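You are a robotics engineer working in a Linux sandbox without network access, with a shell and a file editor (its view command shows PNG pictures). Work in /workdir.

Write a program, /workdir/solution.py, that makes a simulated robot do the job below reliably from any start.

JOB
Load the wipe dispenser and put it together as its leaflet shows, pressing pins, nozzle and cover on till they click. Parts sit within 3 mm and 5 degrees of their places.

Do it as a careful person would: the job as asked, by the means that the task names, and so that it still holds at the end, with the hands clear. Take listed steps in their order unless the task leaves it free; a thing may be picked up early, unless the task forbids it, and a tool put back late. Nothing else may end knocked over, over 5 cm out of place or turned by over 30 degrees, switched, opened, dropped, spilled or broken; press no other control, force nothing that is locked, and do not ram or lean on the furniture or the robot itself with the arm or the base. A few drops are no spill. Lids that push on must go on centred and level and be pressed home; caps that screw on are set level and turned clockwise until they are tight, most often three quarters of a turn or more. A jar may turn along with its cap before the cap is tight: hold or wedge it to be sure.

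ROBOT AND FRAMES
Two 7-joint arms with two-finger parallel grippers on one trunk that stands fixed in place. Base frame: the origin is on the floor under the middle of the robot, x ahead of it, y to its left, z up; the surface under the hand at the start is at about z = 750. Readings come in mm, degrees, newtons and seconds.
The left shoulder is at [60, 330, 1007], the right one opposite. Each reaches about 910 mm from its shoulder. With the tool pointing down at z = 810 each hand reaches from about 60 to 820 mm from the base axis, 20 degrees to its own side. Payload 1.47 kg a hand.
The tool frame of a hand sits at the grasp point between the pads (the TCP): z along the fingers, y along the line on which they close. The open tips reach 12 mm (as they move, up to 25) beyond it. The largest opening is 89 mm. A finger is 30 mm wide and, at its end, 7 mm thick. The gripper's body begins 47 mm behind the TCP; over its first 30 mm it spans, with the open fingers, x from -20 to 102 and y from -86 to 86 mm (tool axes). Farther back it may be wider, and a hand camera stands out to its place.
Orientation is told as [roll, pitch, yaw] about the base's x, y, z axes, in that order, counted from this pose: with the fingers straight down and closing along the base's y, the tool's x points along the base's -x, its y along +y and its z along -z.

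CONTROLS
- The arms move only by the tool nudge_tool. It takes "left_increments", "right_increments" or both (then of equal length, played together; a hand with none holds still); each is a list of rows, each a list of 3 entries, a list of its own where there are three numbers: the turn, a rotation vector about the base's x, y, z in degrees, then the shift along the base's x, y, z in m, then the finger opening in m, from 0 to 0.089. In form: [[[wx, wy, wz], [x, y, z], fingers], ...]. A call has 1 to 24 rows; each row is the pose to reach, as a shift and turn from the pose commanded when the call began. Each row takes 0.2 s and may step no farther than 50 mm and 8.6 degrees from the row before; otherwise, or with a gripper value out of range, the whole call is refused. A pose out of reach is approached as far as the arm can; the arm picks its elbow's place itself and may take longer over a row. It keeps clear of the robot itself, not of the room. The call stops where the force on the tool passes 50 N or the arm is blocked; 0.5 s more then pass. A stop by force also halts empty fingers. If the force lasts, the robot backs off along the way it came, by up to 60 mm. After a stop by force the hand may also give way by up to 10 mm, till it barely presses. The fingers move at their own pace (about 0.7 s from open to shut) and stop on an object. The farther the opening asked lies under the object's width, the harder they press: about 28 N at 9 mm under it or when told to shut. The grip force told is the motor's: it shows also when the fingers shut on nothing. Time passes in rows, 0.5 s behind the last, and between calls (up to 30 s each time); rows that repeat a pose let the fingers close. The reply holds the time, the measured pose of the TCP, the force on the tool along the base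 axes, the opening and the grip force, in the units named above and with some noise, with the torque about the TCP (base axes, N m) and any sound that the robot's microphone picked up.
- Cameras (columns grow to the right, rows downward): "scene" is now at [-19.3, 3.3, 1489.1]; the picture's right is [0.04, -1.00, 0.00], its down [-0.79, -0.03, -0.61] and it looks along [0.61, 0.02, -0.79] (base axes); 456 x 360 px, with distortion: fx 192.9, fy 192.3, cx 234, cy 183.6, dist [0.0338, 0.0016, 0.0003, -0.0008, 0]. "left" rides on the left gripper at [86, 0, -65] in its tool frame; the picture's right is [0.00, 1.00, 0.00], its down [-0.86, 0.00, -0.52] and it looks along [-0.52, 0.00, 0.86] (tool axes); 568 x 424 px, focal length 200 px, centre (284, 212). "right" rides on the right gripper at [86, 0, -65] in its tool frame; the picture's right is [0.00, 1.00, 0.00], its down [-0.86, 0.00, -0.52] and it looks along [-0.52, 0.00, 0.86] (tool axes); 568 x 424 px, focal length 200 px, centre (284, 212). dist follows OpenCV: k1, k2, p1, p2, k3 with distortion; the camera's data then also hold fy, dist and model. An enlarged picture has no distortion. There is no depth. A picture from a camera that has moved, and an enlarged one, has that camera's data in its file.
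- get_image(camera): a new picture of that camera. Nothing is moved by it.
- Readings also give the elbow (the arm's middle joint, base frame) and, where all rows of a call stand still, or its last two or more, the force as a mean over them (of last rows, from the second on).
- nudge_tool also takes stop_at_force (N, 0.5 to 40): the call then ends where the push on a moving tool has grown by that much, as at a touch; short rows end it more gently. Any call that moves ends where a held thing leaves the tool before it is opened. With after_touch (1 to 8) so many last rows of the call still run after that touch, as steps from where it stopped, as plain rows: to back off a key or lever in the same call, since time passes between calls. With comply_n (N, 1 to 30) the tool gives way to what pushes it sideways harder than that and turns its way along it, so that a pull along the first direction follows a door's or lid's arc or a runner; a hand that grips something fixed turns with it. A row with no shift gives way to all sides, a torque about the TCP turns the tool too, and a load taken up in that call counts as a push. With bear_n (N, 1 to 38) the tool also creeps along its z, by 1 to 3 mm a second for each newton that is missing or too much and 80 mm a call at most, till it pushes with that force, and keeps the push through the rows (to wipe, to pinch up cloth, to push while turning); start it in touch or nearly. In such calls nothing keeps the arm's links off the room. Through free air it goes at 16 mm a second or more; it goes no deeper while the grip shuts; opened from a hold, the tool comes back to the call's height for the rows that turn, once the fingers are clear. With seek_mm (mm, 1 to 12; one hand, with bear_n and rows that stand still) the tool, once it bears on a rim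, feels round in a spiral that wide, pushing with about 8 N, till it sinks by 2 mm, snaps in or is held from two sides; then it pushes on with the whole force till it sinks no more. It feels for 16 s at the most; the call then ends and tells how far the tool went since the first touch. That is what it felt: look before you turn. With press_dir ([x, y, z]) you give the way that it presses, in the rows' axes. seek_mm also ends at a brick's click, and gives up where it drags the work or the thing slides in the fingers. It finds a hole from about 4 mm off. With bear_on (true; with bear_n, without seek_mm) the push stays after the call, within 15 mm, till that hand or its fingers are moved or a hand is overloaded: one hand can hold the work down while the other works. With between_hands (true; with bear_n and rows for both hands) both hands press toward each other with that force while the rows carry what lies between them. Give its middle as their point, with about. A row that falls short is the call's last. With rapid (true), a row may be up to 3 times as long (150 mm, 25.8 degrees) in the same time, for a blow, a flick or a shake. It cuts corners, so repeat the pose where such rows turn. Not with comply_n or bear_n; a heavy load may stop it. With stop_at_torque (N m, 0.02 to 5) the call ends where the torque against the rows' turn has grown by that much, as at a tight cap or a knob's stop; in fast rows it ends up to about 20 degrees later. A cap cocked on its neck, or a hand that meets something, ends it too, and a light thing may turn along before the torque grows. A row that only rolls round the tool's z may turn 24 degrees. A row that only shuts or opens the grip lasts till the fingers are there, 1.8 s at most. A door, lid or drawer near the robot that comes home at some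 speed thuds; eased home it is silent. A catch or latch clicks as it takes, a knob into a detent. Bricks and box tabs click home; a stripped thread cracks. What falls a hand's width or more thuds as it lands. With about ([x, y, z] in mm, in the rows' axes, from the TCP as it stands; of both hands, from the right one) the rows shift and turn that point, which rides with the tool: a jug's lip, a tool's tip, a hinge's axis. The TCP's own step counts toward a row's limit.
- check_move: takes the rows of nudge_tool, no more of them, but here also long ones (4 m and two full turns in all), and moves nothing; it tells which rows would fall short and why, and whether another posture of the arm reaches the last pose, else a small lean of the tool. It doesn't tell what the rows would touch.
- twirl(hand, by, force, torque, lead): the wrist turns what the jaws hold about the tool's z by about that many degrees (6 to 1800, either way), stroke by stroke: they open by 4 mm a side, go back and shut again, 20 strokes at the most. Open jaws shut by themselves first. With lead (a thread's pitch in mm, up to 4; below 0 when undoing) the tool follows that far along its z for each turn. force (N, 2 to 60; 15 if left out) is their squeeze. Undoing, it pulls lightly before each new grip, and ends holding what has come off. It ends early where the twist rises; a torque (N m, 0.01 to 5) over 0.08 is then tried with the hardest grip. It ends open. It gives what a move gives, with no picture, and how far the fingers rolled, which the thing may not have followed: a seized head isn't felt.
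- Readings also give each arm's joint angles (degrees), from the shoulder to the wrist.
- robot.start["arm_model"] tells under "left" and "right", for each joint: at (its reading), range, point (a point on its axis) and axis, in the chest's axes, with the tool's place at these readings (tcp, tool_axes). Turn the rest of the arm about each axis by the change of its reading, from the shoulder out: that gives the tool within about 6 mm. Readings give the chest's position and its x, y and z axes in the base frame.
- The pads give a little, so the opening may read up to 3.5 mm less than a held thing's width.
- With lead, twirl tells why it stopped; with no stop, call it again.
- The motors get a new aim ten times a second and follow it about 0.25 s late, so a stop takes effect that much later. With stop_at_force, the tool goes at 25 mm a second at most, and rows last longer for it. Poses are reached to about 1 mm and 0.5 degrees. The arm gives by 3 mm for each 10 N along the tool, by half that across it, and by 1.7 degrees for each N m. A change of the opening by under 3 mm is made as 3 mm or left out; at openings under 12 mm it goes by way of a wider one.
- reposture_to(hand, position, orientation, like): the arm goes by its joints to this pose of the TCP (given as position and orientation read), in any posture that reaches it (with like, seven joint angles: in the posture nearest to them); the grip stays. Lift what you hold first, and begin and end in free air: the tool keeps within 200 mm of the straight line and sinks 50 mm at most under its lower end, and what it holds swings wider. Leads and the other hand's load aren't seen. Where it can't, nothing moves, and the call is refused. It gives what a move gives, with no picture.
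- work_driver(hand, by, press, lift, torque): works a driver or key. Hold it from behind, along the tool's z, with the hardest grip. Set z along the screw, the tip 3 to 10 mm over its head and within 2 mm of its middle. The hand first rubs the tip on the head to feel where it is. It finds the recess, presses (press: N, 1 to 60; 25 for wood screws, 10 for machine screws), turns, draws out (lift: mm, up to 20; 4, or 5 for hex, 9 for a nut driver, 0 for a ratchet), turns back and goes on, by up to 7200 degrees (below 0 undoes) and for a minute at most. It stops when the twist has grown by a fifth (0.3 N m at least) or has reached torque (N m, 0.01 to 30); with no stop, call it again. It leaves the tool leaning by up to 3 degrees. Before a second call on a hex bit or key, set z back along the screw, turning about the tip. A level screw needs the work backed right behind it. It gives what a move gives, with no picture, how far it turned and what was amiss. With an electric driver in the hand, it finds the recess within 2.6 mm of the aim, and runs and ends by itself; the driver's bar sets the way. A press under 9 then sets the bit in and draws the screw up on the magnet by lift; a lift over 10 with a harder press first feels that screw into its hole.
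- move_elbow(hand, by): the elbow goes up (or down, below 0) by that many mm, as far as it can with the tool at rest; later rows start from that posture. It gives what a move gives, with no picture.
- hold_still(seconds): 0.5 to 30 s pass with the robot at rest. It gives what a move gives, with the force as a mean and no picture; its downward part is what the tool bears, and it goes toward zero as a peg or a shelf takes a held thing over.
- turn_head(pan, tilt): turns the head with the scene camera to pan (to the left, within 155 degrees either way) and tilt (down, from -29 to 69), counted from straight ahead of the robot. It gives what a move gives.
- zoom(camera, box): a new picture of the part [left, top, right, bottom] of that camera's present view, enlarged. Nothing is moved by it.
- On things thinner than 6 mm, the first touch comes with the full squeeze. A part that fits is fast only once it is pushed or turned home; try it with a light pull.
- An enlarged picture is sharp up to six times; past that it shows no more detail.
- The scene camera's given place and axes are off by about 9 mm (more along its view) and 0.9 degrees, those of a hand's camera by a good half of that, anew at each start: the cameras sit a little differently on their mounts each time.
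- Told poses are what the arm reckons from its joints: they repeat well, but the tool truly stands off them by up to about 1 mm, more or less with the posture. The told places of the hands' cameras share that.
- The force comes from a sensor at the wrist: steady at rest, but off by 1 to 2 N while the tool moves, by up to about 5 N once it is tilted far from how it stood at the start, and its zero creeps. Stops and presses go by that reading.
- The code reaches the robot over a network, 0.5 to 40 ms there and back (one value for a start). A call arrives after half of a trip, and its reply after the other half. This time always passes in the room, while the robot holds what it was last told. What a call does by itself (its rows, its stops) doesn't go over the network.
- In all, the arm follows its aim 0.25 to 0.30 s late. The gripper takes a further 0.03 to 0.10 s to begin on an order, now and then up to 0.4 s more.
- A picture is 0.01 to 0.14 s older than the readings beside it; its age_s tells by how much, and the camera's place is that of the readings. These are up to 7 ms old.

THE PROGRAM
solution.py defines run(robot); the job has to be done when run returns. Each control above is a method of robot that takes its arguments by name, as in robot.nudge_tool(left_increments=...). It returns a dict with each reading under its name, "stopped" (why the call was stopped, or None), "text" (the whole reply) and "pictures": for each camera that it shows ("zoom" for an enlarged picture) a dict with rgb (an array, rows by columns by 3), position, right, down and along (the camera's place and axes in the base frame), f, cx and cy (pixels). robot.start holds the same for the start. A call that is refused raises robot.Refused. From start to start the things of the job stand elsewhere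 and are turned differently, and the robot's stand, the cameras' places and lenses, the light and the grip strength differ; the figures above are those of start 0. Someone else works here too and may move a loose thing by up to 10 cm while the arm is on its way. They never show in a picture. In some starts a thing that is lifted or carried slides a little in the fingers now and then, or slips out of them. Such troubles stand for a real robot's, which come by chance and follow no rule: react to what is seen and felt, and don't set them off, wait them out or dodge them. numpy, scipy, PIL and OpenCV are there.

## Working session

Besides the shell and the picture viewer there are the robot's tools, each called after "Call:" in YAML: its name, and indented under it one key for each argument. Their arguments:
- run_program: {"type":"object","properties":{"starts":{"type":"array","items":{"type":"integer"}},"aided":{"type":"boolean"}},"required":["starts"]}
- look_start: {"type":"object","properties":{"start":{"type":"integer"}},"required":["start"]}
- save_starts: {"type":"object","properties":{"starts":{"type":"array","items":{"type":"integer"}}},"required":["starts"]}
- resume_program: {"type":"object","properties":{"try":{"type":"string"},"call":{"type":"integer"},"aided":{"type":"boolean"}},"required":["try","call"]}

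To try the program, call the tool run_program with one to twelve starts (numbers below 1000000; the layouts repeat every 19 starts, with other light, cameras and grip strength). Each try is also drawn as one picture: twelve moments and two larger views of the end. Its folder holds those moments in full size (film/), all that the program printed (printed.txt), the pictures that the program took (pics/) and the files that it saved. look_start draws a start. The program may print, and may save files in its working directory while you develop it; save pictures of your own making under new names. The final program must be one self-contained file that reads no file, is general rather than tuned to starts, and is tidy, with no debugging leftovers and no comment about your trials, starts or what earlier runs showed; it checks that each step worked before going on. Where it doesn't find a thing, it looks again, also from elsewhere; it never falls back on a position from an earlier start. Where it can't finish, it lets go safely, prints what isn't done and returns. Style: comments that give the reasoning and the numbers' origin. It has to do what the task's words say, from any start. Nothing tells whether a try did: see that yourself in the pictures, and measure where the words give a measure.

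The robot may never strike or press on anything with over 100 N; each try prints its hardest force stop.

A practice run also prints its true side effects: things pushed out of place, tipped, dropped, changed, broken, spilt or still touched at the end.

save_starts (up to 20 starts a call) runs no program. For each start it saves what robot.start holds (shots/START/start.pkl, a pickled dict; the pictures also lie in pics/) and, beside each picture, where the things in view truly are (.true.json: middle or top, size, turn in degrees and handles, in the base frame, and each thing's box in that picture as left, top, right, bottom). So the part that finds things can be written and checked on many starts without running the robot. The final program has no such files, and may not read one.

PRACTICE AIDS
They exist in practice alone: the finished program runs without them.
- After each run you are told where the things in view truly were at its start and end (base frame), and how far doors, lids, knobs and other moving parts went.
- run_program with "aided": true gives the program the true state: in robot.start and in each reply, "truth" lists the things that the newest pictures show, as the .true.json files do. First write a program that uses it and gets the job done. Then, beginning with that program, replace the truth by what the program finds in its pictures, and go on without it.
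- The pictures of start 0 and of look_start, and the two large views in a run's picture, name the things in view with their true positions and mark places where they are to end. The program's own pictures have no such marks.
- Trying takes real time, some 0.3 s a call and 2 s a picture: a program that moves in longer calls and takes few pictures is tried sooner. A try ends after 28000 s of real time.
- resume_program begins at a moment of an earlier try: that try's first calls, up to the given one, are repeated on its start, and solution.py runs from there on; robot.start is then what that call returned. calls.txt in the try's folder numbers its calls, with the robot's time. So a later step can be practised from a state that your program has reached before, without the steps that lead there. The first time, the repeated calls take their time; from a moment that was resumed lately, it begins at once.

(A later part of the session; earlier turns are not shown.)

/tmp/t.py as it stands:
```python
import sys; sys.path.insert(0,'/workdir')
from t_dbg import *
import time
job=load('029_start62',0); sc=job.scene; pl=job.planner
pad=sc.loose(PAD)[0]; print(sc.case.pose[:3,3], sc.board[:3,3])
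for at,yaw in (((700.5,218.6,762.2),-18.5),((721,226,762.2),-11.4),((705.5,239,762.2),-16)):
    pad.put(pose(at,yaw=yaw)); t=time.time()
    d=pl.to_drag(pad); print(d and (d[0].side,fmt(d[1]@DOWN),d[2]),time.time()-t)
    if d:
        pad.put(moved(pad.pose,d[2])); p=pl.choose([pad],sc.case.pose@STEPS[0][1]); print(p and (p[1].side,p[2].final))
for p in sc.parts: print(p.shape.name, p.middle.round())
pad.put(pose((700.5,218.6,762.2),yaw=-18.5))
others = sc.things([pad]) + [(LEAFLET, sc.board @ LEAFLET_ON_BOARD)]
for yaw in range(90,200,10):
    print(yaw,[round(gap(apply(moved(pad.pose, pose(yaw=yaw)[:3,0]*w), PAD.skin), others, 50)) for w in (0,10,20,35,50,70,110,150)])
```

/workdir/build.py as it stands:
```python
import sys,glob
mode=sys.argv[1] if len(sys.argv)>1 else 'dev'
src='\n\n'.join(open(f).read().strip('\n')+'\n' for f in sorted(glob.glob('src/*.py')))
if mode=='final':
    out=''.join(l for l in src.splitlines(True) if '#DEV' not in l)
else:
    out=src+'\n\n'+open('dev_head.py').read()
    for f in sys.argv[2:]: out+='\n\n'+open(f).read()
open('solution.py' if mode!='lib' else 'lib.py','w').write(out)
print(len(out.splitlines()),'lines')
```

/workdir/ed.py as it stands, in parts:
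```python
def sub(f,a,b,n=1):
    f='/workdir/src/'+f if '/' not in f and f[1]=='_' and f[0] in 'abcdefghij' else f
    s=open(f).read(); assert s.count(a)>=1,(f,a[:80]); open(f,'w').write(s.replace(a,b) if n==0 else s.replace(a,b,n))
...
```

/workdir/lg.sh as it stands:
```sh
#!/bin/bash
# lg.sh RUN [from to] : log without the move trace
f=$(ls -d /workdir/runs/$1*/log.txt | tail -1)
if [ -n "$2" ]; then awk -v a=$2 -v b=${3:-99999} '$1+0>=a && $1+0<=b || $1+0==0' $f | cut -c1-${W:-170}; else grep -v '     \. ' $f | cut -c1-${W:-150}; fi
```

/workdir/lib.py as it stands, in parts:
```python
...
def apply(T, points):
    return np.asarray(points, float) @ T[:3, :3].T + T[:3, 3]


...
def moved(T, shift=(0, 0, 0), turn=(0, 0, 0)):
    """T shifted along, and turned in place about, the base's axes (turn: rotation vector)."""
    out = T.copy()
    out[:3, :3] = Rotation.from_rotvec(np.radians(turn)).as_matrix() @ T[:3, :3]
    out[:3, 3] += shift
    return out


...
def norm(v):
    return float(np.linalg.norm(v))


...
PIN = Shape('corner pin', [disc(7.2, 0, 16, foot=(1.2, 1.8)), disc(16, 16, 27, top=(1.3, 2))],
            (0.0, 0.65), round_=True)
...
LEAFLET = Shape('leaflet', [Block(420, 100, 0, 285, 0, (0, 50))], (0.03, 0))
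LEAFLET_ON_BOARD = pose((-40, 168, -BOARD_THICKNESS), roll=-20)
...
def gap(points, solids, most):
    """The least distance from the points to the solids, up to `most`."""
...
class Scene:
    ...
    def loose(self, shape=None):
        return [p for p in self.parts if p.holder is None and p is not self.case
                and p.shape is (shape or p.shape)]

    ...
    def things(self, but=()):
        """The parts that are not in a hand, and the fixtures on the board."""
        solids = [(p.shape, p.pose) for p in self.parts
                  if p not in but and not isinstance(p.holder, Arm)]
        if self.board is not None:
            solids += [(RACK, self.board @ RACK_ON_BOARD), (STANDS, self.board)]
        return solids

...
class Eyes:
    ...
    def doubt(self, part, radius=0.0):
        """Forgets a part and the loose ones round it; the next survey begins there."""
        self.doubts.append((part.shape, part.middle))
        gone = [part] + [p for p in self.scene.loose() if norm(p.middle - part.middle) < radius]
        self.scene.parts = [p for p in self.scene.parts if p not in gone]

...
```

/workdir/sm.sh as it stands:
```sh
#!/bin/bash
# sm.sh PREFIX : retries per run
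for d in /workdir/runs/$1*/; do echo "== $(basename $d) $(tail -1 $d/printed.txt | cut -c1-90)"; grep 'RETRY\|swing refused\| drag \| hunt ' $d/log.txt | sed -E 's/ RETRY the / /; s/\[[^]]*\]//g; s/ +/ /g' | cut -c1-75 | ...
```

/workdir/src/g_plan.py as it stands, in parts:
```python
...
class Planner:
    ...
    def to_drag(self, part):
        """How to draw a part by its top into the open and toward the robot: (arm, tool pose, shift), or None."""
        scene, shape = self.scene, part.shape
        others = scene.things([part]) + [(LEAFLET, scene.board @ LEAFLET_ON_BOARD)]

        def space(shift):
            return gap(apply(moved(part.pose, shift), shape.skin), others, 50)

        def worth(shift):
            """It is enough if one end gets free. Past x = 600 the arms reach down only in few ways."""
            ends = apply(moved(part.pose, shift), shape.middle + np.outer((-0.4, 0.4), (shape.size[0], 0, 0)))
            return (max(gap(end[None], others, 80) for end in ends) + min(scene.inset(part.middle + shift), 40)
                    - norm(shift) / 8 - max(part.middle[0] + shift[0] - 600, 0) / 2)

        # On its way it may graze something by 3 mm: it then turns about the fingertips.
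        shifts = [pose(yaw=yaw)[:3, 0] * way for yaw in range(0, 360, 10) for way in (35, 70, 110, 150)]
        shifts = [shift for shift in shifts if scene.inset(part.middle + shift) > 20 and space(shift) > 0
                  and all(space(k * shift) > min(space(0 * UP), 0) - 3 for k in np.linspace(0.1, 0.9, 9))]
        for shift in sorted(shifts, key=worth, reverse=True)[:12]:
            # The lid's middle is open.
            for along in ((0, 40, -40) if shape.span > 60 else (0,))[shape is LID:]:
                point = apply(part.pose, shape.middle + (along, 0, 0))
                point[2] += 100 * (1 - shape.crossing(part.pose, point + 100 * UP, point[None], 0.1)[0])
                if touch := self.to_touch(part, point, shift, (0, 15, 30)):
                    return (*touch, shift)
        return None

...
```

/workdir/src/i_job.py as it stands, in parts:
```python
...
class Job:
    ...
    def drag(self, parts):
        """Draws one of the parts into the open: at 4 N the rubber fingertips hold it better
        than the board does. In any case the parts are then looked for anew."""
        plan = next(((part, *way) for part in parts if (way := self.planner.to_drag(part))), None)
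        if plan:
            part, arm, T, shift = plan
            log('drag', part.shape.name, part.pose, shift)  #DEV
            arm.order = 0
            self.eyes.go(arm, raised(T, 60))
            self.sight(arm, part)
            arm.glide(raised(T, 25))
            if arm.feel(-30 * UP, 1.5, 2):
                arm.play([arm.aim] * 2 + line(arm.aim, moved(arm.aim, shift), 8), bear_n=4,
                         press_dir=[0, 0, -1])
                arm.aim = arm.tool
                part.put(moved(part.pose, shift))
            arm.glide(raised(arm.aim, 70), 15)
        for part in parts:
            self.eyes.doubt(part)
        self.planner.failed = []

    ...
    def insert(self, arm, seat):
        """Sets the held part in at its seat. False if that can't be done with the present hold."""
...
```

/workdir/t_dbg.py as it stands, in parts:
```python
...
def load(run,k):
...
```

```bash
cd /workdir; cat > /tmp/e.py <<'EOF'
import sys; sys.path.insert(0,'/workdir')
from ed import *
sub('g_plan.py','''        others = scene.things([part]) + [(LEAFLET, scene.board @ LEAFLET_ON_BOARD)]

        def space(shift):
            return gap(apply(moved(part.pose, shift), shape.skin), others, 50)
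''','''        others = scene.things([part])
        # If need be, it may push other loose parts aside, but no pin, which would roll away.
        firm = scene.things([part] + [p for p in scene.loose() if p.shape is not PIN])
        firm.append((LEAFLET, scene.board @ LEAFLET_ON_BOARD))

        def space(shift, solids=firm):
            return gap(apply(moved(part.pose, shift), shape.skin), solids, 50)
''')
sub('g_plan.py','''                    - norm(shift) / 8 - max(''','''                    + 3 * min(space(shift, others), 0) - norm(shift) / 8 - max(''')
sub('i_job.py','''        for part in parts:
            self.eyes.doubt(part)
        self.planner.failed = []''','''        for part in parts:
            self.eyes.doubt(part, 150)
        self.planner.failed = []''')
EOF
python3 /tmp/e.py; python3 build.py lib; OMP_NUM_THREADS=1 python3 /tmp/t.py | head -8; (OMP_NUM_THREADS=1 timeout 500 python3 t_flat.py 0 40 > /tmp/f1.txt &  OMP_NUM_THREADS=1 timeout 500 python3 t_flat.py 40 80 > /tmp/f2.txt; wait); cat /tmp/f1.txt /tmp/f2.txt
```

```text
2103 lines
[649.71683769 109.71544055 762.28299321] [604.71757456 109.97296371 762.28299321]
('left', '[700.5 218.6 796.9 | 0.0 -0.0 -100.0]', array([-140.95389312,   51.3030215 ,    0.        ])) 0.27535104751586914
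('left', False)
('left', '[721.0 226.0 796.9 | 0.0 -0.0 -80.0]', array([-147.72116295,   26.04722665,    0.        ])) 26.957290410995483
('left', False)
('left', '[705.5 239.0 796.9 | 0.0 -0.0 20.0]', array([-147.72116295,   26.04722665,    0.        ])) 0.7147340774536133
('left', True)
case [650. 110. 798.]

 0 side window [ 6. 80.  2.] [555.  10.] DDDr0>LOOP 10s
l0>l2(2s) r0>l2(1s) r2>r0(1s) r0>r2(2s) 
 5 moisture pad [63. 89.  5.] [605. 110.] DDDDLOOP 8s
r0>r2(2s) l0>l2(4s) l3>r0(4s) r4(1s) l0>l2(1s) Dl0>l0(3s) l2(0s) r0>r2(2s) Dr0>r0(4s) l2>r0(1s) r0>r3(4s) l0>l2(2s) l0>l2(2s) r0>l2(1s) 
 20 wipe refill [64. 89.  8.] [555. -40.] DDDDLOOP 12s
r0(0s) r0>r2(2s) DDl8>l0(12s) Dr2(2s) r0>r2(1s) l8>l0(4s) r2(1s) r0>r2(3s) r0>l2(1s) DDl0>l2(9s) l2>l2(3s) l8>l0(2s) l2>r0(1s) l0>l2(3s) l0>l2(1s) r4(1s) l2>l2(3s) Dl5>l0(6s) l2>l0(1s) bad 3
l2(0s) Dr0>l2(7s) 
 42 side window [51. 86.  2.] [455. -40.] DDDDLOOP 9s

 43 side window [104.  65.   2.] [605. 110.] DDDDLOOP 29s
r3>r0(1s) Dl2>l0(2s) l0>l2(2s) Dl3>l2(8s) l0>l2(2s) l0>l2(2s) r0>r0(1s) 
 51 weight plate [-67.  88.   7.] [605.  10.] DDDDLOOP 7s
r4(0s) 
 53 moisture pad [68. 76.  5.] [505. -40.] DDDDLOOP 15s
l2(0s) r0>r2(3s) l0>l0(2s) l2(0s) l0>l2(2s) l0>l2(1s) l0>l2(2s) DDl2(6s) Dl0(2s) DDr0(2s) Dr0>r2(5s) r3>l2(2s) DDl0>l2(8s) l2(0s) Dl0(3s) r2(1s) r0>r2(2s) 
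 71 moisture pad [-76.  97.   5.] [455. -40.] DDDDLOOP 15s
l2(0s) r4>r3(4s) l3>l0(1s) l2(0s) l0>l2(2s) l0>l0(1s) l0>r2(3s) r2(0s) bad 5
```

```bash
cd /workdir; sed 's/o+=.D.; continue/o+="D%s"%apply(inverse(case.pose),part.middle)[:2].round(); continue/' t_flat.py > t_flat2.py; for s in 5 20 42 43 51 53 71; do OMP_NUM_THREADS=1 python3 t_flat2.py $s $((s+1)) | tr '\n' ' '; echo; done
```

```text
  5 moisture pad [63. 89.  5.] [605. 110.] D[31. 77.]D[-4. 77.]D[-74.  77.]D[-39.  77.]LOOP 8s bad 1 
  20 wipe refill [64. 89.  8.] [555. -40.] D[94. 72.]D[59. 72.]D[94. 72.]D[59. 72.]LOOP 13s bad 1 
  42 side window [51. 86.  2.] [455. -40.] D[16. 86.]D[-19.  86.]D[-54.  86.]D[-123.   74.]LOOP 9s bad 1 
  43 side window [104.  65.   2.] [605. 110.] D[71. 77.]D[106.  77.]D[124.  47.]D[124.  12.]LOOP 30s bad 1 
  51 weight plate [-67.  88.   7.] [605.  10.] D[-34.  76.]D[-69.  76.]D[81. 76.]D[116.  70.]LOOP 7s bad 1 
  53 moisture pad [68. 76.  5.] [505. -40.] D[33. 76.]D[-2. 76.]D[-72.  76.]D[-37.  76.]LOOP 13s bad 1 
  71 moisture pad [-76.  97.   5.] [455. -40.] D[-49.  74.]D[61. 74.]D[96. 74.]D[61. 74.]LOOP 12s bad 1 
```

```bash
cd /workdir; python3 build.py dev x_run.py
```

```text
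2144 lines
```

Call:
run_program:
  starts: [88,94]

```text
start 88: the program ran to its end; ended at 822 s after 594 calls; force stops 0; side effects: none; picture: runs/030_start88/film.png
truly, at the start (base frame, mm): moisture pad middle [660.0, 225.0, 775.0], turned -90.0 degrees; wipe refill middle [529.0, 148.0, 770.0], turned 9.0 degrees; wipe refill middle [451.0, 258.0, 770.0], turned 8.0 degrees; weight plate middle [414.0, 14.0, 769.0], turned -121.0 degrees; side window middle [555.0, 376.0, 792.0], turned 0.0 degrees; side window middle [555.0, 336.0, 792.0], turned 0.0 degrees; dispenser lid middle [669.0, -269.0, 770.0], turned 167.0 degrees; corner pin middle [502.0, -344.0, 770.0], turned 1.0 degrees; corner pin middle [435.0, -144.0, 770.0], turned -3.0 degrees; corner pin middle [405.0, -84.0, 770.0], turned -38.0 degrees; corner pin middle [480.0, -207.0, 770.0], turned 27.0 degrees; nozzle middle [490.0, -111.0, 770.0], turned -31.0 degrees; nozzle cover middle [443.0, -308.0, 775.0], turned -115.0 degrees; dispenser case middle [600.0, 10.0, 798.0], turned -90.0 degrees; dispenser parts board middle [555.0, 10.0, 764.0], turned -90.0 degrees
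truly, at the end (base frame, mm): moisture pad middle [601.0, 10.0, 779.0], turned 90.0 degrees; wipe refill middle [600.0, 11.0, 808.0], turned 90.0 degrees; wipe refill middle [600.0, 11.0, 792.0], turned -90.0 degrees; weight plate middle [600.0, 11.0, 823.0], turned -90.0 degrees; side window middle [563.0, 7.0, 804.0], turned 91.0 degrees; side window middle [636.0, 9.0, 804.0], turned 91.0 degrees; dispenser lid middle [600.0, 8.0, 839.0], turned -89.0 degrees; corner pin middle [627.0, 84.0, 838.0], turned 75.0 degrees; corner pin middle [572.0, -67.0, 837.0], turned -161.0 degrees; corner pin middle [630.0, -66.0, 837.0], turned -59.0 degrees; corner pin middle [569.0, 83.0, 837.0], turned -73.0 degrees; nozzle middle [600.0, 8.0, 851.0], turned 113.0 degrees; nozzle cover middle [600.0, 8.0, 863.0], turned 152.0 degrees
truly, parts that move: navy bottle lid turns from 0 (shut) to 150 (open) degrees: -0 at the start, -0 to -0 on the way, -0 at the end
DONE

start 94: the program ran to its end; ended at 741 s after 539 calls; force stops 0; side effects: none; picture: runs/030_start94/film.png
truly, at the start (base frame, mm): moisture pad middle [660.0, 175.0, 775.0], turned -90.0 degrees; wipe refill middle [458.0, 121.0, 770.0], turned 61.0 degrees; wipe refill middle [461.0, 280.0, 770.0], turned -114.0 degrees; weight plate middle [422.0, -49.0, 769.0], turned 124.0 degrees; side window middle [555.0, 326.0, 792.0], turned 0.0 degrees; side window middle [555.0, 286.0, 792.0], turned 0.0 degrees; dispenser lid middle [650.0, -265.0, 773.0], turned -90.0 degrees; corner pin middle [510.0, -421.0, 770.0], turned -82.0 degrees; corner pin middle [430.0, -142.0, 770.0], turned 140.0 degrees; corner pin middle [507.0, -169.0, 770.0], turned -144.0 degrees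; corner pin middle [373.0, -380.0, 758.0], turned -176.0 degrees; nozzle middle [537.0, -380.0, 770.0], turned -2.0 degrees; nozzle cover middle [448.0, -351.0, 775.0], turned -117.0 degrees; dispenser case middle [600.0, -40.0, 798.0], turned -90.0 degrees; dispenser parts board middle [555.0, -40.0, 764.0], turned -90.0 degrees; dispenser leaflet middle [821.0, 0.0, 883.0], turned -90.0 degrees
truly, at the end (base frame, mm): moisture pad middle [600.0, -41.0, 779.0], turned 90.0 degrees; wipe refill middle [601.0, -39.0, 792.0], turned -90.0 degrees; wipe refill middle [601.0, -40.0, 808.0], turned -90.0 degrees; weight plate middle [601.0, -40.0, 823.0], turned 90.0 degrees; side window middle [637.0, -40.0, 804.0], turned -90.0 degrees; side window middle [564.0, -40.0, 804.0], turned -90.0 degrees; dispenser lid middle [600.0, -41.0, 839.0], turned -90.0 degrees; corner pin middle [571.0, 35.0, 838.0], turned -55.0 degrees; corner pin middle [571.0, -115.0, 838.0], turned -66.0 degrees; corner pin middle [629.0, 35.0, 837.0], turned 77.0 degrees; corner pin middle [629.0, -115.0, 838.0], turned -18.0 degrees; nozzle middle [600.0, -41.0, 851.0], turned -75.0 degrees; nozzle cover middle [600.0, -41.0, 863.0], turned 141.0 degrees
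DONE
```

```bash
cd /workdir; ./sm.sh 030; ./lg.sh 030_start88 | grep -v "press\|spot\|found\|far \|near \|STATE" | head -90; ls runs/030_start88
```

```text
== 030_start88 DONE
 87 swing refused ; 219 side window slipped out of the fingers;
== 030_start94 DONE

  26 calibrated left 6 [600.0 10.2 762.2 | 0.0 0.0 -90.0] 0.19 [3.2 -0.9 -3.3 | 0.2 -0.2 0.3]
  46 calibrated right 6 [599.6 9.5 762.0 | 0.0 0.0 -90.3] 0.2 [-2.1 3.9 2.4 | -0.5 -0.4 -0.4]
  46 first sighting [599.5 10.3 762.1 | 0.0 0.0 -90.0] True
  60 slot [554.4 336.1 762.0 | -1.1 0.3 0.1] 0.97
  61 slot [555.2 379.3 762.0 | 1.9 -0.2 -0.1] 0.91
  76 pick corner pin right [389.6 -71.9 791.1 | 0.0 45.0 142.6] 16 32 10
  84 gripped 16.0 27.9 [-0.53 -0.06  0.38]
  86 in hand [-0.17 -0.09  0.37] [-0.13  0.3   0.12] 1.0
  87 swing refused [629.9 -166.8 940.0 | 0.2 44.7 -119.7] [   7.89   12.17    0.    117.21   63.56   38.28 -100.32]
  93 staged [645.9 -138.4 770.1 | 90.0 89.8 -29.9]
  93 pick moisture pad left [660.1 225.5 793.7 | -0.2 -0.0 -90.0] 57.0 73.0 0
 103 gripped 52.7 7.3 [-0.56  0.06 -0.8 ]
 108 in hand [ 0.   -0.09 -0.48] [-0.39  0.25 -0.01] 1.0
 109 track [600.4 10.1 762.2 | 0.0 -0.0 -90.0] 1.0 1
 111 in hand [ 0.03 -0.06 -0.37] [-0.13  0.2  -0.05] 0.99
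 112 aligned (0, 0) [ 0.41 -0.24  0.37]
 114 lowered moisture pad True -0.97 [-0.7  0.3  1.1]
 117 in case [0.5 0.9 10.9 | -0.4 -0.5 179.8] 0.86
 117 pick wipe refill left [451.1 259.0 788.2 | -0.0 -0.0 -171.9] 55.0 71.0 0
 125 gripped 56.0 10.7 [-0.55  0.   -0.06]
 130 in hand [-0.09 -0.08  0.27] [-0.11 -0.02  0.12] 1.0
 131 track [600.1 10.2 762.2 | 0.0 -0.0 -90.0] 1.0 1
 133 in hand [-0.12 -0.07  0.3 ] [-0.03 -0.01  0.15] 1.0
 134 aligned (0, 0) [-0.17  0.06 -0.39]
 136 lowered wipe refill True -0.51 [-0.2  0.1  1.3]
 139 in case [0.2 0.7 21.8 | -0.1 -0.1 179.8] 0.96
 139 pick wipe refill right [530.1 148.7 790.6 | -0.0 10.0 -171.0] 55.0 71.0 0
 149 gripped 56.0 10.7 [-0.82  0.49 -0.11]
 154 in hand [ 0.17 -0.06  0.58] [ 0.11 -0.29  0.29] 0.94
 155 track [599.6 9.5 762.1 | -0.0 0.0 -90.3] 1.0 1
 157 in hand [ 0.22 -0.04  0.6 ] [-0.02 -0.38  0.25] 1.0
 158 aligned (0, 0) [-0.18 -0.08 -0.14]
 159 lowered wipe refill True -0.06 [-0.5  0.3  0.1]
 162 in case [-0.0 -0.2 37.2 | -0.2 -0.3 0.0] 0.98
 162 pick weight plate right [414.1 14.0 791.8 | -0.1 -0.0 -121.5] 24 40 0
 170 gripped 23.9 28.2 [-0.3  -0.27 -0.11]
 175 in hand [ 0.08 -0.12  5.98] [-0.03  0.19  0.35] 0.96
 176 track [599.6 9.6 762.2 | -0.0 -0.0 -90.3] 0.99 1
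 178 in hand [-0.01 -0.08  6.13] [-0.2   0.24  0.27] 0.98
 179 aligned (0, 0) [ 0.19  0.17 -0.54]
 180 lowered weight plate True -0.66 [0.1 0.5 0.4]
 183 in case [0.4 0.3 53.0 | 0.0 -0.1 -0.0] 0.92
 183 pick side window left [554.8 337.5 832.9 | 1.1 -0.3 -179.9] 4 20 0
 193 gripped 4.0 25.7 [-0.12  0.13  0.21]
 197 in hand [ 0.02  0.03 -0.13] [-0.07  0.   -0.02] 0.93
 198 track [600.1 10.2 762.2 | -0.0 0.0 -89.9] 1.0 1
 200 in hand [-0.01  0.08 -0.29] [-0.05 -0.   -0.  ] 0.99
 201 track [600.1 10.2 762.0 | 0.0 0.0 -89.9] 0.97 2
 204 aligned (0, 0) [-0.1   0.06 -0.06]
 206 lowered side window True 0.76 [-0.3  0.4  0.6]
 209 in case [0.5 36.4 11.8 | 0.0 0.1 0.0] 0.78
 209 pick side window left [555.0 376.9 832.8 | -1.9 0.2 179.9] 4 20 0
 217 gripped 4.3 24.9 [-0.13  1.89 -0.12]
 219 RETRY the side window slipped out of the fingers
 224 in case [-2.5 -41.9 12.0 | 0.0 -0.0 -0.3] 0.27
 224 pick side window right [511.3 129.1 787.5 | 0.0 45.0 179.0] 55 71 35.21
 234 gripped 54.7 27.4 [ 0.84 -0.2  -0.63]
 239 in hand [-1.41 -0.19  1.75] [ 0.09 -1.67  0.21] 0.94
 240 track [599.8 9.9 762.0 | 0.0 0.0 -90.4] 0.97 1
 242 in hand [-1.29 -0.18  1.7 ] [ 0.1  -1.15  0.27] 0.95
 243 track [600.1 9.7 761.8 | 0.1 0.1 -90.4] 0.98 2
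 245 aligned (0, 0) [ 0.11 -0.15 -0.54]
 246 lowered side window True 58.64 [0.2 0.6 1.7]
 247 lowered side window True 58.54 [0.  0.6 1.6]
 250 in hand [-1.13 -0.2   1.54] [ 0.13 -1.06  0.2 ] 0.94
 251 track [599.6 9.8 762.1 | -0.0 0.0 -90.4] 0.97 1
 253 in hand [-1.02 -0.18  1.5 ] [ 0.12 -0.51  0.21] 0.95
 254 track [599.7 9.7 762.1 | 0.0 0.1 -90.3] 0.98 2
 258 aligned (0, 0) [ 0.03 -0.23 -0.16]
 259 lowered side window True 58.36 [0.2 0.8 1.8]
 260 lowered side window True 57.96 [0.2 0.5 1.7]
 261 lowered side window False 37.06 [0.1 0.2 4.5]
 264 in case [-3.9 -46.2 48.8 | -0.0 0.0 -0.0] 0.29
 265 in case [-0.2 -36.1 11.6 | -0.0 0.0 -0.0] 0.55
 268 in case [-4.6 -35.8 48.6 | 0.0 0.0 -0.8] 0.61
 269 in case [0.2 -36.3 12.4 | 0.0 -0.0 0.0] 0.96
 269 pick lid right [669.7 -269.5 796.3 | 0.5 -3.5 167.2] 48 64 0
 277 gripped 48.1 27.6 [ 0.32  0.22 -0.24]
 282 in hand [-0.15 -0.15  0.34] [ 0.04  0.12 -0.26] 1.0
 283 track [599.8 9.7 762.1 | -0.0 0.0 -90.4] 1.0 1
 285 in hand [-0.11 -0.1   0.31] [ 0.06  0.11 -0.29] 0.97
 286 aligned (0, 0) [-0.34  0.03 -0.42]
 287 lowered lid True 0.02 [-0.2  0.3  0.4]
 290 track [599.5 9.5 762.5 | -0.0 -0.0 -90.2] 0.98 1
 291 in case [-0.0 -0.0 66.1 | -0.1 0.0 -0.0] 0.98
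 291 pick corner pin right [629.5 -166.9 791.2 | 0.0 45.0 -119.9] 16 32 10
 299 gripped 16.0 28.0 [-0.48  0.12  0.08]
 304 in hand [ 0.04 -0.24  0.71] [ 0.1   0.25 -0.1 ] 1.0
 305 track [599.4 9.2 762.1 | -0.1 -0.0 -90.1] 0.93 1
 307 in hand [-0.01 -0.24  0.75] [ 0.16  0.25 -0.16] 1.0
calls.txt
film
film.png
log.txt
pics
printed.txt
shots.pkl
solution.py
state-1.pkl
state00.pkl
state01.pkl
state02.pkl
state03.pkl
state04.pkl
state05.pkl
state06.pkl
state07.pkl
state08.pkl
state09.pkl
state10.pkl
state11.pkl
state12.pkl
state13.pkl
```

```bash
cd /workdir; ./lg.sh 030_start88 | grep "track\|press\|pick " | tail -n +17 | awk '{print}' | cut -c1-110 | head -120
```

```text
 251 track [599.6 9.8 762.1 | -0.0 0.0 -90.4] 0.97 1
 254 track [599.7 9.7 762.1 | 0.0 0.1 -90.3] 0.98 2
 269 pick lid right [669.7 -269.5 796.3 | 0.5 -3.5 167.2] 48 64 0
 283 track [599.8 9.7 762.1 | -0.0 0.0 -90.4] 1.0 1
 290 track [599.5 9.5 762.5 | -0.0 -0.0 -90.2] 0.98 1
 291 pick corner pin right [629.5 -166.9 791.2 | 0.0 45.0 -119.9] 16 32 10
 305 track [599.4 9.2 762.1 | -0.1 -0.0 -90.1] 0.93 1
 308 track [599.4 9.3 762.1 | -0.1 -0.0 -90.1] 0.97 2
 321 press 10.98 [-0.06  0.11  0.43] [0. 0.] False
 322 press 10.98 [-0.4   0.02  2.83] [0.4 0.2] False
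 323 press 10.48 [-0.62  0.21  5.11] [-0.1 -0.3] False
 324 press 10.08 [-0.2   0.06  6.24] [-0.5 -0.2] False
 325 press 7.28 [-0.43 -0.18  5.88] [-0.3  0.3] False
 326 press 5.78 [-0.59  0.16  6.09] [-0.3  0. ] False
 327 press 5.38 [-1.57 -0.12  8.54] [-0.1  0. ] False
 328 press 5.28 [-1.   -0.1   9.91] [-0.4  0. ] False
 329 press 4.88 [-1.86 -0.52 12.16] [-0.3  0.1] False
 330 press 4.38 [-1.5  -0.08 14.41] [-0.4 -0.1] False
 331 press 3.48 [-1.5   0.36 15.12] [-0.7  0. ] False
 332 press 3.38 [-2.36 -0.13 17.41] [-0.6  0.3] False
 333 press 3.28 [-1.71  0.6  19.51] [-0.8  0.3] False
 334 press 2.98 [-2.49  0.29 21.88] [-0.8  0.5] False
 335 press -0.82 [-1.41  1.17 19.48] [-0.5  0.3] True
 337 pick corner pin left [413.2 -143.4 789.9 | 0.0 53.0 177.5] 16 32 10
 353 track [599.7 8.5 762.3 | 0.0 0.0 -89.0] 0.9 1
 356 track [600.4 9.0 761.6 | 0.2 0.2 -88.9] 0.92 2
 367 press 12.66 [-0.12 -0.26  1.36] [0. 0.] False
 368 press 12.46 [-0.27 -0.32  2.72] [-1.3 -0.6] False
 369 press 11.76 [-0.54 -0.65  4.94] [-0.1 -0.7] False
 370 press 11.36 [-0.8  -0.71  5.88] [-0.9  0.1] False
 371 press 10.66 [-0.91 -1.15  7.77] [-0.3 -0.4] False
 372 press 6.46 [-0.79 -0.92  5.45] [-1.5  0. ] False
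 373 press 6.56 [-2.32 -0.89  7.74] [-0.7 -0.4] False
 374 press 6.26 [-2.11 -1.51  9.61] [-0.8 -0.5] False
 375 press 6.16 [-2.21 -1.28 11.09] [-0.6 -0.6] False
 376 press 5.36 [-2.24 -1.59 13.06] [-0.6 -0.4] False
 377 press 5.06 [-2.54 -1.33 15.17] [-0.9 -0.4] False
 378 press 4.86 [-2.63 -1.12 16.33] [-0.9 -0.5] False
 379 press 4.56 [-3.19 -1.35 18.59] [-0.7 -0.4] False
 380 press 4.46 [-4.36 -0.63 21.21] [-0.5 -0.6] False
 381 press 0.16 [-4.52 -1.53 19.3 ] [-2.2 -0.3] True
 383 pick corner pin right [493.7 -344.2 788.1 | 0.0 -0.0 -179.0] 16 32 None
 401 pick corner pin left [617.6 -230.1 789.9 | 0.0 53.0 -180.0] 16 32 10
 418 track [600.2 8.7 762.1 | 0.0 -0.0 -88.9] 0.97 1
 421 track [600.0 8.4 761.8 | -0.1 -0.1 -88.9] 1.0 2
 432 press 11.75 [-0.07 -0.09  0.03] [0. 0.] False
 433 press 11.65 [-0.33 -0.16  2.7 ] [ 0.4 -0.3] False
 434 press 11.05 [-0.52 -0.58  4.79] [-0.4 -0.7] False
 435 press 10.75 [-0.43 -1.06  5.99] [-0.6 -0.5] False
 436 press 10.25 [-0.83 -1.24  7.98] [-0.5 -1. ] False
 437 press 6.15 [-0.08 -1.47  5.44] [-0.9 -0.1] False
 438 press 5.95 [-1.15 -1.53  7.41] [-0.6 -0.6] False
 439 press 5.85 [-1.47 -1.77  9.72] [-0.7 -0.9] False
 440 press 5.35 [-1.74 -2.15 11.82] [-0.6 -0.9] False
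 441 press 5.15 [-1.32 -2.05 13.07] [-0.6 -1. ] False
 442 press 4.85 [-1.79 -2.51 15.37] [-0.6 -0.9] False
 443 press 4.15 [-2.59 -2.19 17.64] [-0.2 -0.9] False
 444 press 3.95 [-2.29 -2.79 19.08] [-0.5 -0.7] False
 445 press -0.25 [-1.31 -3.44 17.18] [-1.1 -0.7] True
 447 pick corner pin right [473.1 -210.7 788.1 | 0.0 -0.0 -152.2] 16 32 None
 465 pick corner pin right [469.1 -167.8 789.9 | -0.0 53.0 90.1] 16 32 10
 480 track [599.2 7.7 762.2 | 0.0 0.0 -89.1] 0.88 1
 483 track [599.3 7.8 762.2 | 0.0 -0.0 -89.1] 0.9 2
 494 press 10.49 [-0.1  -0.26  0.62] [0. 0.] False
 495 press 10.49 [-0.21 -0.49  2.98] [0.2 0.1] False
 496 press 10.19 [ 0.08 -0.04  4.79] [-0.2 -0.3] False
 497 press 9.59 [-0.38 -0.78  6.48] [-0.6  0.4] False
 498 press 5.99 [0.3  0.03 4.18] [-0.2 -0.2] False
 499 press 5.59 [-0.08 -0.06  5.68] [ 0.  -0.3] False
 500 press 5.29 [-1.   -0.7   8.07] [-0.1 -0.2] False
 501 press 4.59 [-0.53 -0.75  9.79] [-0.4  0. ] False
 502 press 4.39 [-0.2   0.07 11.17] [-0.5 -0.3] False
 503 press 3.99 [-0.78 -0.31 13.44] [-0.2 -0.3] False
 504 press 3.59 [-1.45 -0.84 15.08] [ 0.  -0.2] False
 505 press 3.19 [-1.24 -1.25 16.97] [-0.3 -0.2] False
 506 press -0.91 [ 0.34  0.56 13.62] [-0.4 -0.7] True
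 507 press -1.01 [-1.13 -1.37 17.29] [-0.3 -0.5] True
 509 pick nozzle left [489.9 -111.4 795.9 | 0.0 0.0 13.4] 38 54 3
 525 track [600.2 8.4 762.3 | -0.0 -0.0 -89.0] 0.85 1
 528 track [600.2 8.4 762.1 | -0.0 -0.0 -89.0] 0.95 2
 537 press 1.01 [0.03 0.13 0.41] [0. 0.] False
 538 press 1.01 [-0.32  0.21  2.69] [ 0.4 -0.2] False
 539 press 1.01 [-0.1  -0.2   4.85] [ 0.4 -0.1] False
 540 press 0.91 [ 0.55 -0.01  7.21] [0.1 0. ] False
 541 press 0.91 [ 0.27 -0.57  9.64] [0.  0.2] False
 542 press 0.91 [ 0.47  0.53 12.2 ] [-0.2  0.1] False
 543 press 0.91 [-1.000e-02  8.000e-02  1.454e+01] [-0.3  0.1] False
 544 press 0.81 [-0.91  0.59 17.05] [-0.1  0. ] False
 545 press 0.71 [-0.48  0.07 19.01] [0. 0.] False
 546 press 0.61 [-0.2   0.43 21.05] [-0.1  0. ] False
 547 press -0.29 [-0.83  0.92 22.86] [-0.2  0.3] True
 549 pick nozzle cover right [441.8 -308.1 803.1 | -0.0 0.0 49.7] 18 34 3
 565 track [599.7 7.9 762.4 | 0.0 0.0 -89.3] 0.94 1
 568 track [599.7 7.9 762.4 | -0.0 -0.0 -89.3] 0.99 2
 578 press 0.39 [-0.37 -0.07  0.86] [0. 0.] False
 579 press 0.39 [-0.85 -0.35  3.14] [0.2 0.2] False
 580 press 0.39 [-0.18  0.26  4.98] [0.1 0. ] False
 581 press 0.39 [0.46 0.22 7.08] [-0.4 -0.2] False
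 582 press 0.29 [-1.39 -0.56  9.81] [-0.1 -0.1] False
 583 press 0.29 [-0.68 -0.6  11.99] [-0.2  0. ] False
 584 press 0.29 [ 0.09  0.16 13.81] [-0.5 -0.1] False
 585 press 0.19 [-0.67 -0.33 16.26] [-0.4 -0.1] False
 586 press 0.19 [-1.66 -1.06 18.81] [-0.2  0. ] False
 587 press -0.11 [-1.25 -0.47 20.37] [-0.5 -0.3] False
 588 press 0.09 [-2.24 -1.14 22.87] [-0.6 -0.5] False
 589 press -0.41 [-0.38 -0.54 23.4 ] [-0.8 -0.6] True
```

```bash
cd /workdir; ls runs/030_start88/film | head -30; cat > t_end.py <<'EOF'
import pickle,glob,sys,numpy as np
for d in sorted(sum([glob.glob(f'runs/{p}*') for p in sys.argv[1:]],[])):
    try: S=pickle.load(open(d+'/shots.pkl','rb'))['shots']
    except Exception: continue
    hist={}
    for s in S:
        t=s.get('truth')
        if not t: continue
        th=t['things'] if isinstance(t,dict) else t
        case=[x for x in th if x['name']=='dispenser case']
        if not case: continue
        c=np.array(case[0]['centre']); y=np.radians(case[0]['yaw']); R=np.array([[np.cos(y),np.sin(y)],[-np.sin(y),np.cos(y)]])
        for x in th:
            if x['name'] in('wipe refill','moisture pad','weight plate'):
                o=R@(np.array(x['centre'])-c)[:2]
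                if np.abs(o).max()<12: hist.setdefault((x['name'][-4:],round((x['centre'][2]-762)/8)),[]).append((s['call'],o.round(1).tolist()))
    print(d[5:],' '.join(f"{k[0]}{v[0][1]}>{v[-1][1]}@{v[-1][0]}" for k,v in hist.items()))
EOF
python3 t_end.py 020 021 022 023 024 025 026 029
```

```text
00_0s.png
01_36s.png
02_63s.png
03_104s.png
04_155s.png
05_194s.png
06_270s.png
07_338s.png
08_464s.png
09_633s.png
10_703s.png
11_822s.png
020_start7 
021_start19  pad[-3.0, 0.0]>[-2.0, 1.0]@529 fill[-1.0, -1.0]>[0.0, 0.0]@529 fill[-1.0, 0.0]>[0.0, 0.0]@529 late[-1.0, 0.0]>[0.0, 1.0]@529
021_start20  pad[0.0, 1.0]>[0.0, 1.0]@150 fill[0.0, 1.0]>[0.0, 1.0]@150 fill[1.0, 1.0]>[1.0, 1.0]@150 late[0.0, 0.0]>[0.0, 0.0]@150
021_start21  pad[0.0, 1.0]>[1.0, 1.0]@488 fill[-1.0, 0.0]>[0.0, 0.0]@488 fill[1.0, -0.0]>[1.0, 0.0]@488 late[0.0, 0.0]>[0.0, 0.0]@488
021_start22  pad[0.0, 1.0]>[0.0, 1.0]@537 fill[-1.0, -1.0]>[-0.0, -1.0]@537 fill[0.0, 0.0]>[1.0, -0.0]@537 late[1.0, -0.0]>[1.0, -0.0]@537
021_start25  pad[0.0, 0.0]>[0.0, 0.0]@149 fill[0.0, 1.0]>[1.0, 1.0]@149 fill[1.0, 1.0]>[1.0, 1.0]@149 late[0.0, 1.0]>[0.0, 1.0]@149
021_start28  pad[-1.0, 0.0]>[0.0, 0.0]@96 fill[1.0, 1.0]>[1.0, 1.0]@96
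024_start38  pad[0.0, 0.0]>[0.0, 0.0]@76  pad[0.0, 1.0]>[1.0, 2.0]@471 fill[0.0, 0.0]>[0.0, 0.0]@120 fill[0.0, 0.0]>[0.0, 1.0]@471 fill[0.0, 1.0]>[0.0, 1.0]@471 late[-0.0, -1.0]>[-0.0, -1.0]@144 late[-1.0, 1.0]>[-1.0, 1.0]@471
024_start39  pad[0.0, 0.0]>[0.0, 0.0]@77  pad[1.0, 1.0]>[0.0, 2.0]@509 fill[0.0, 0.0]>[0.0, 1.0]@140 fill[0.0, 0.0]>[-1.0, 1.0]@509 fill[0.0, 0.0]>[0.0, 1.0]@509 late[0.0, 0.0]>[0.0, 0.0]@161 late[0.0, 1.0]>[0.0, 1.0]@509
024_start40  pad[1.0, -0.0]>[1.0, -0.0]@115  pad[1.0, -0.0]>[1.0, -0.0]@143 fill[0.0, 0.0]>[0.0, 0.0]@137 fill[0.0, 0.0]>[0.0, 0.0]@143
024_start41  pad[0.0, 0.0]>[0.0, 0.0]@100  pad[1.0, 1.0]>[1.0, 1.0]@130 fill[0.0, 1.0]>[0.0, 1.0]@122 fill[0.0, 1.0]>[0.0, 1.0]@130
024_start42  pad[1.0, -1.0]>[1.0, -1.0]@76  pad[0.0, 0.0]>[0.0, 0.0]@579 fill[-0.0, -1.0]>[0.0, 0.0]@136 fill[0.0, 0.0]>[0.0, 0.0]@579 fill[0.0, 0.0]>[-1.0, -1.0]@579 late[1.0, -0.0]>[1.0, -0.0]@159 late[0.0, 0.0]>[-0.0, -1.0]@579
024_start43  pad[-0.0, -1.0]>[-0.0, -1.0]@84  pad[-1.0, 1.0]>[0.0, 1.0]@387 fill[0.0, 0.0]>[0.0, 0.0]@128 fill[1.0, -0.0]>[1.0, 1.0]@387 fill[0.0, 0.0]>[0.0, 0.0]@387 late[-1.0, 0.0]>[-1.0, 0.0]@164 late[-1.0, 0.0]>[-1.0, 0.0]@387
024_start44  pad[-0.0, -1.0]>[-0.0, -1.0]@77  pad[1.0, -0.0]>[0.0, 0.0]@513 fill[0.0, 0.0]>[0.0, 0.0]@123 fill[0.0, 1.0]>[0.0, 1.0]@513 fill[0.0, 0.0]>[0.0, 0.0]@513 late[-0.0, -1.0]>[-0.0, -1.0]@146 late[1.0, -0.0]>[0.0, 0.0]@513
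024_start45  pad[0.0, 0.0]>[0.0, 0.0]@97  pad[1.0, 1.0]>[1.0, 2.0]@214 fill[0.0, 0.0]>[0.0, 0.0]@146 fill[0.0, 1.0]>[0.0, 1.0]@214 fill[1.0, 1.0]>[1.0, 1.0]@214 late[0.0, 0.0]>[0.0, 0.0]@169 late[-1.0, 1.0]>[-1.0, 1.0]@214
024_start46  pad[1.0, -0.0]>[1.0, -0.0]@113  pad[1.0, -0.0]>[1.0, -0.0]@243 fill[-1.0, 0.0]>[-0.0, -1.0]@187 fill[0.0, 0.0]>[0.0, 0.0]@243 fill[0.0, 0.0]>[0.0, 0.0]@243 late[0.0, 0.0]>[0.0, 0.0]@210 late[0.0, 0.0]>[0.0, 0.0]@243
024_start47  pad[1.0, -0.0]>[1.0, -0.0]@75  pad[0.0, 0.0]>[-1.0, 0.0]@641 fill[1.0, -0.0]>[0.0, 0.0]@119 fill[1.0, -0.0]>[-1.0, 0.0]@641 fill[1.0, -0.0]>[-1.0, 0.0]@641 late[0.0, 0.0]>[0.0, 0.0]@142 late[-1.0, 0.0]>[-2.0, 0.0]@641
024_start48 
024_start49  pad[-1.0, 0.0]>[-1.0, 0.0]@161  pad[0.0, 1.0]>[0.0, 1.0]@476 fill[-0.0, -1.0]>[0.0, 0.0]@205 fill[0.0, 0.0]>[0.0, 1.0]@476 fill[0.0, 0.0]>[0.0, 0.0]@476
026_start40  pad[0.0, 0.0]>[0.0, 0.0]@124  pad[0.0, 0.0]>[0.0, 1.0]@856 fill[0.0, 0.0]>[0.0, 0.0]@181 fill[0.0, 0.0]>[0.0, 0.0]@856 fill[1.0, -0.0]>[1.0, -0.0]@856 late[0.0, 0.0]>[0.0, 0.0]@204 late[0.0, 0.0]>[0.0, 0.0]@856
026_start41 
026_start43  pad[-0.0, -1.0]>[-0.0, -1.0]@90  pad[0.0, 0.0]>[0.0, 0.0]@780 fill[-0.0, -1.0]>[-1.0, -1.0]@134 fill[0.0, 1.0]>[0.0, 1.0]@780 fill[0.0, 0.0]>[0.0, 0.0]@780 late[0.0, 0.0]>[0.0, 0.0]@155 late[0.0, 0.0]>[0.0, 1.0]@780
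026_start45  pad[1.0, -1.0]>[1.0, -1.0]@97  pad[0.0, 0.0]>[-2.0, 0.0]@509 fill[1.0, -0.0]>[-0.0, -1.0]@145 fill[0.0, 0.0]>[-2.0, 0.0]@509 fill[1.0, 1.0]>[-2.0, 1.0]@509 late[-0.0, -1.0]>[-0.0, -1.0]@168 late[0.0, 0.0]>[-2.0, -1.0]@509
026_start48  pad[1.0, -0.0]>[1.0, -0.0]@76  pad[1.0, -0.0]>[1.0, -0.0]@635 fill[1.0, -0.0]>[0.0, 0.0]@120 fill[1.0, -0.0]>[1.0, 1.0]@635 fill[0.0, 0.0]>[0.0, 1.0]@635 late[-0.0, -1.0]>[-0.0, -1.0]@157 late[1.0, 1.0]>[1.0, 1.0]@635
026_start50 
026_start51  pad[0.0, 0.0]>[0.0, 0.0]@86  pad[0.0, 0.0]>[0.0, 0.0]@382 fill[-1.0, 0.0]>[1.0, -0.0]@130 fill[0.0, 0.0]>[0.0, 1.0]@382 fill[1.0, -0.0]>[1.0, -0.0]@382 late[-0.0, -1.0]>[-0.0, -1.0]@151 late[1.0, -0.0]>[1.0, -0.0]@382
026_start52  pad[0.0, 0.0]>[0.0, 0.0]@86  pad[0.0, 0.0]>[0.0, 0.0]@733 fill[0.0, 0.0]>[0.0, 0.0]@130 fill[0.0, 0.0]>[0.0, 0.0]@733 fill[-1.0, 0.0]>[-1.0, 0.1]@733 late[0.0, 0.0]>[0.0, 0.0]@153 late[0.0, 1.0]>[0.0, 0.0]@733
026_start53  pad[1.0, -0.0]>[1.0, -0.0]@73  pad[1.0, -0.0]>[1.0, -0.0]@1414 fill[0.0, 0.0]>[-1.0, -1.0]@138 fill[0.0, 0.0]>[0.0, 1.0]@1414 fill[0.0, 0.0]>[0.0, 0.0]@1414 late[-0.0, -1.0]>[-0.0, -1.0]@159 late[0.0, 0.0]>[1.0, -0.0]@1414
026_start54  pad[1.0, -1.0]>[1.0, -1.0]@96  pad[1.0, -0.0]>[1.0, -0.0]@374 fill[0.0, 0.0]>[0.0, 0.0]@140 fill[0.0, 0.0]>[0.0, 0.0]@374 fill[-0.0, -1.0]>[0.0, 0.0]@374 late[-0.0, -1.0]>[-0.0, -1.0]@163 late[0.0, 0.0]>[0.0, 0.0]@374
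026_start55  pad[0.0, 0.0]>[0.0, 0.0]@77  pad[0.0, 1.0]>[0.0, 1.0]@543 fill[0.0, 1.0]>[0.0, 0.0]@125 fill[0.0, 2.0]>[0.0, 2.0]@543 fill[1.0, -0.0]>[1.0, -0.0]@543 late[-0.0, -1.0]>[-0.0, -1.0]@146 late[1.0, -0.0]>[0.0, 0.0]@543
026_start56  pad[0.0, 0.0]>[0.0, 0.0]@101  pad[0.0, 0.0]>[0.0, 1.0]@773 fill[0.0, 0.0]>[0.0, 0.0]@149 fill[1.0, -0.0]>[1.0, -0.0]@773 fill[0.0, 0.0]>[0.0, 0.0]@773 late[0.0, 0.0]>[0.0, 0.0]@170 late[0.0, 0.0]>[0.0, 0.0]@773
029_start59  pad[0.0, 0.0]>[0.0, 0.0]@76  pad[0.0, 0.0]>[0.0, 1.0]@685 fill[0.0, 0.0]>[0.0, 0.0]@137 fill[0.0, 0.0]>[-1.0, 1.0]@685 fill[0.0, 0.0]>[0.0, 0.0]@685 late[0.0, 0.0]>[0.0, 0.0]@160 late[0.0, 0.0]>[0.0, 0.0]@685
029_start62 
```

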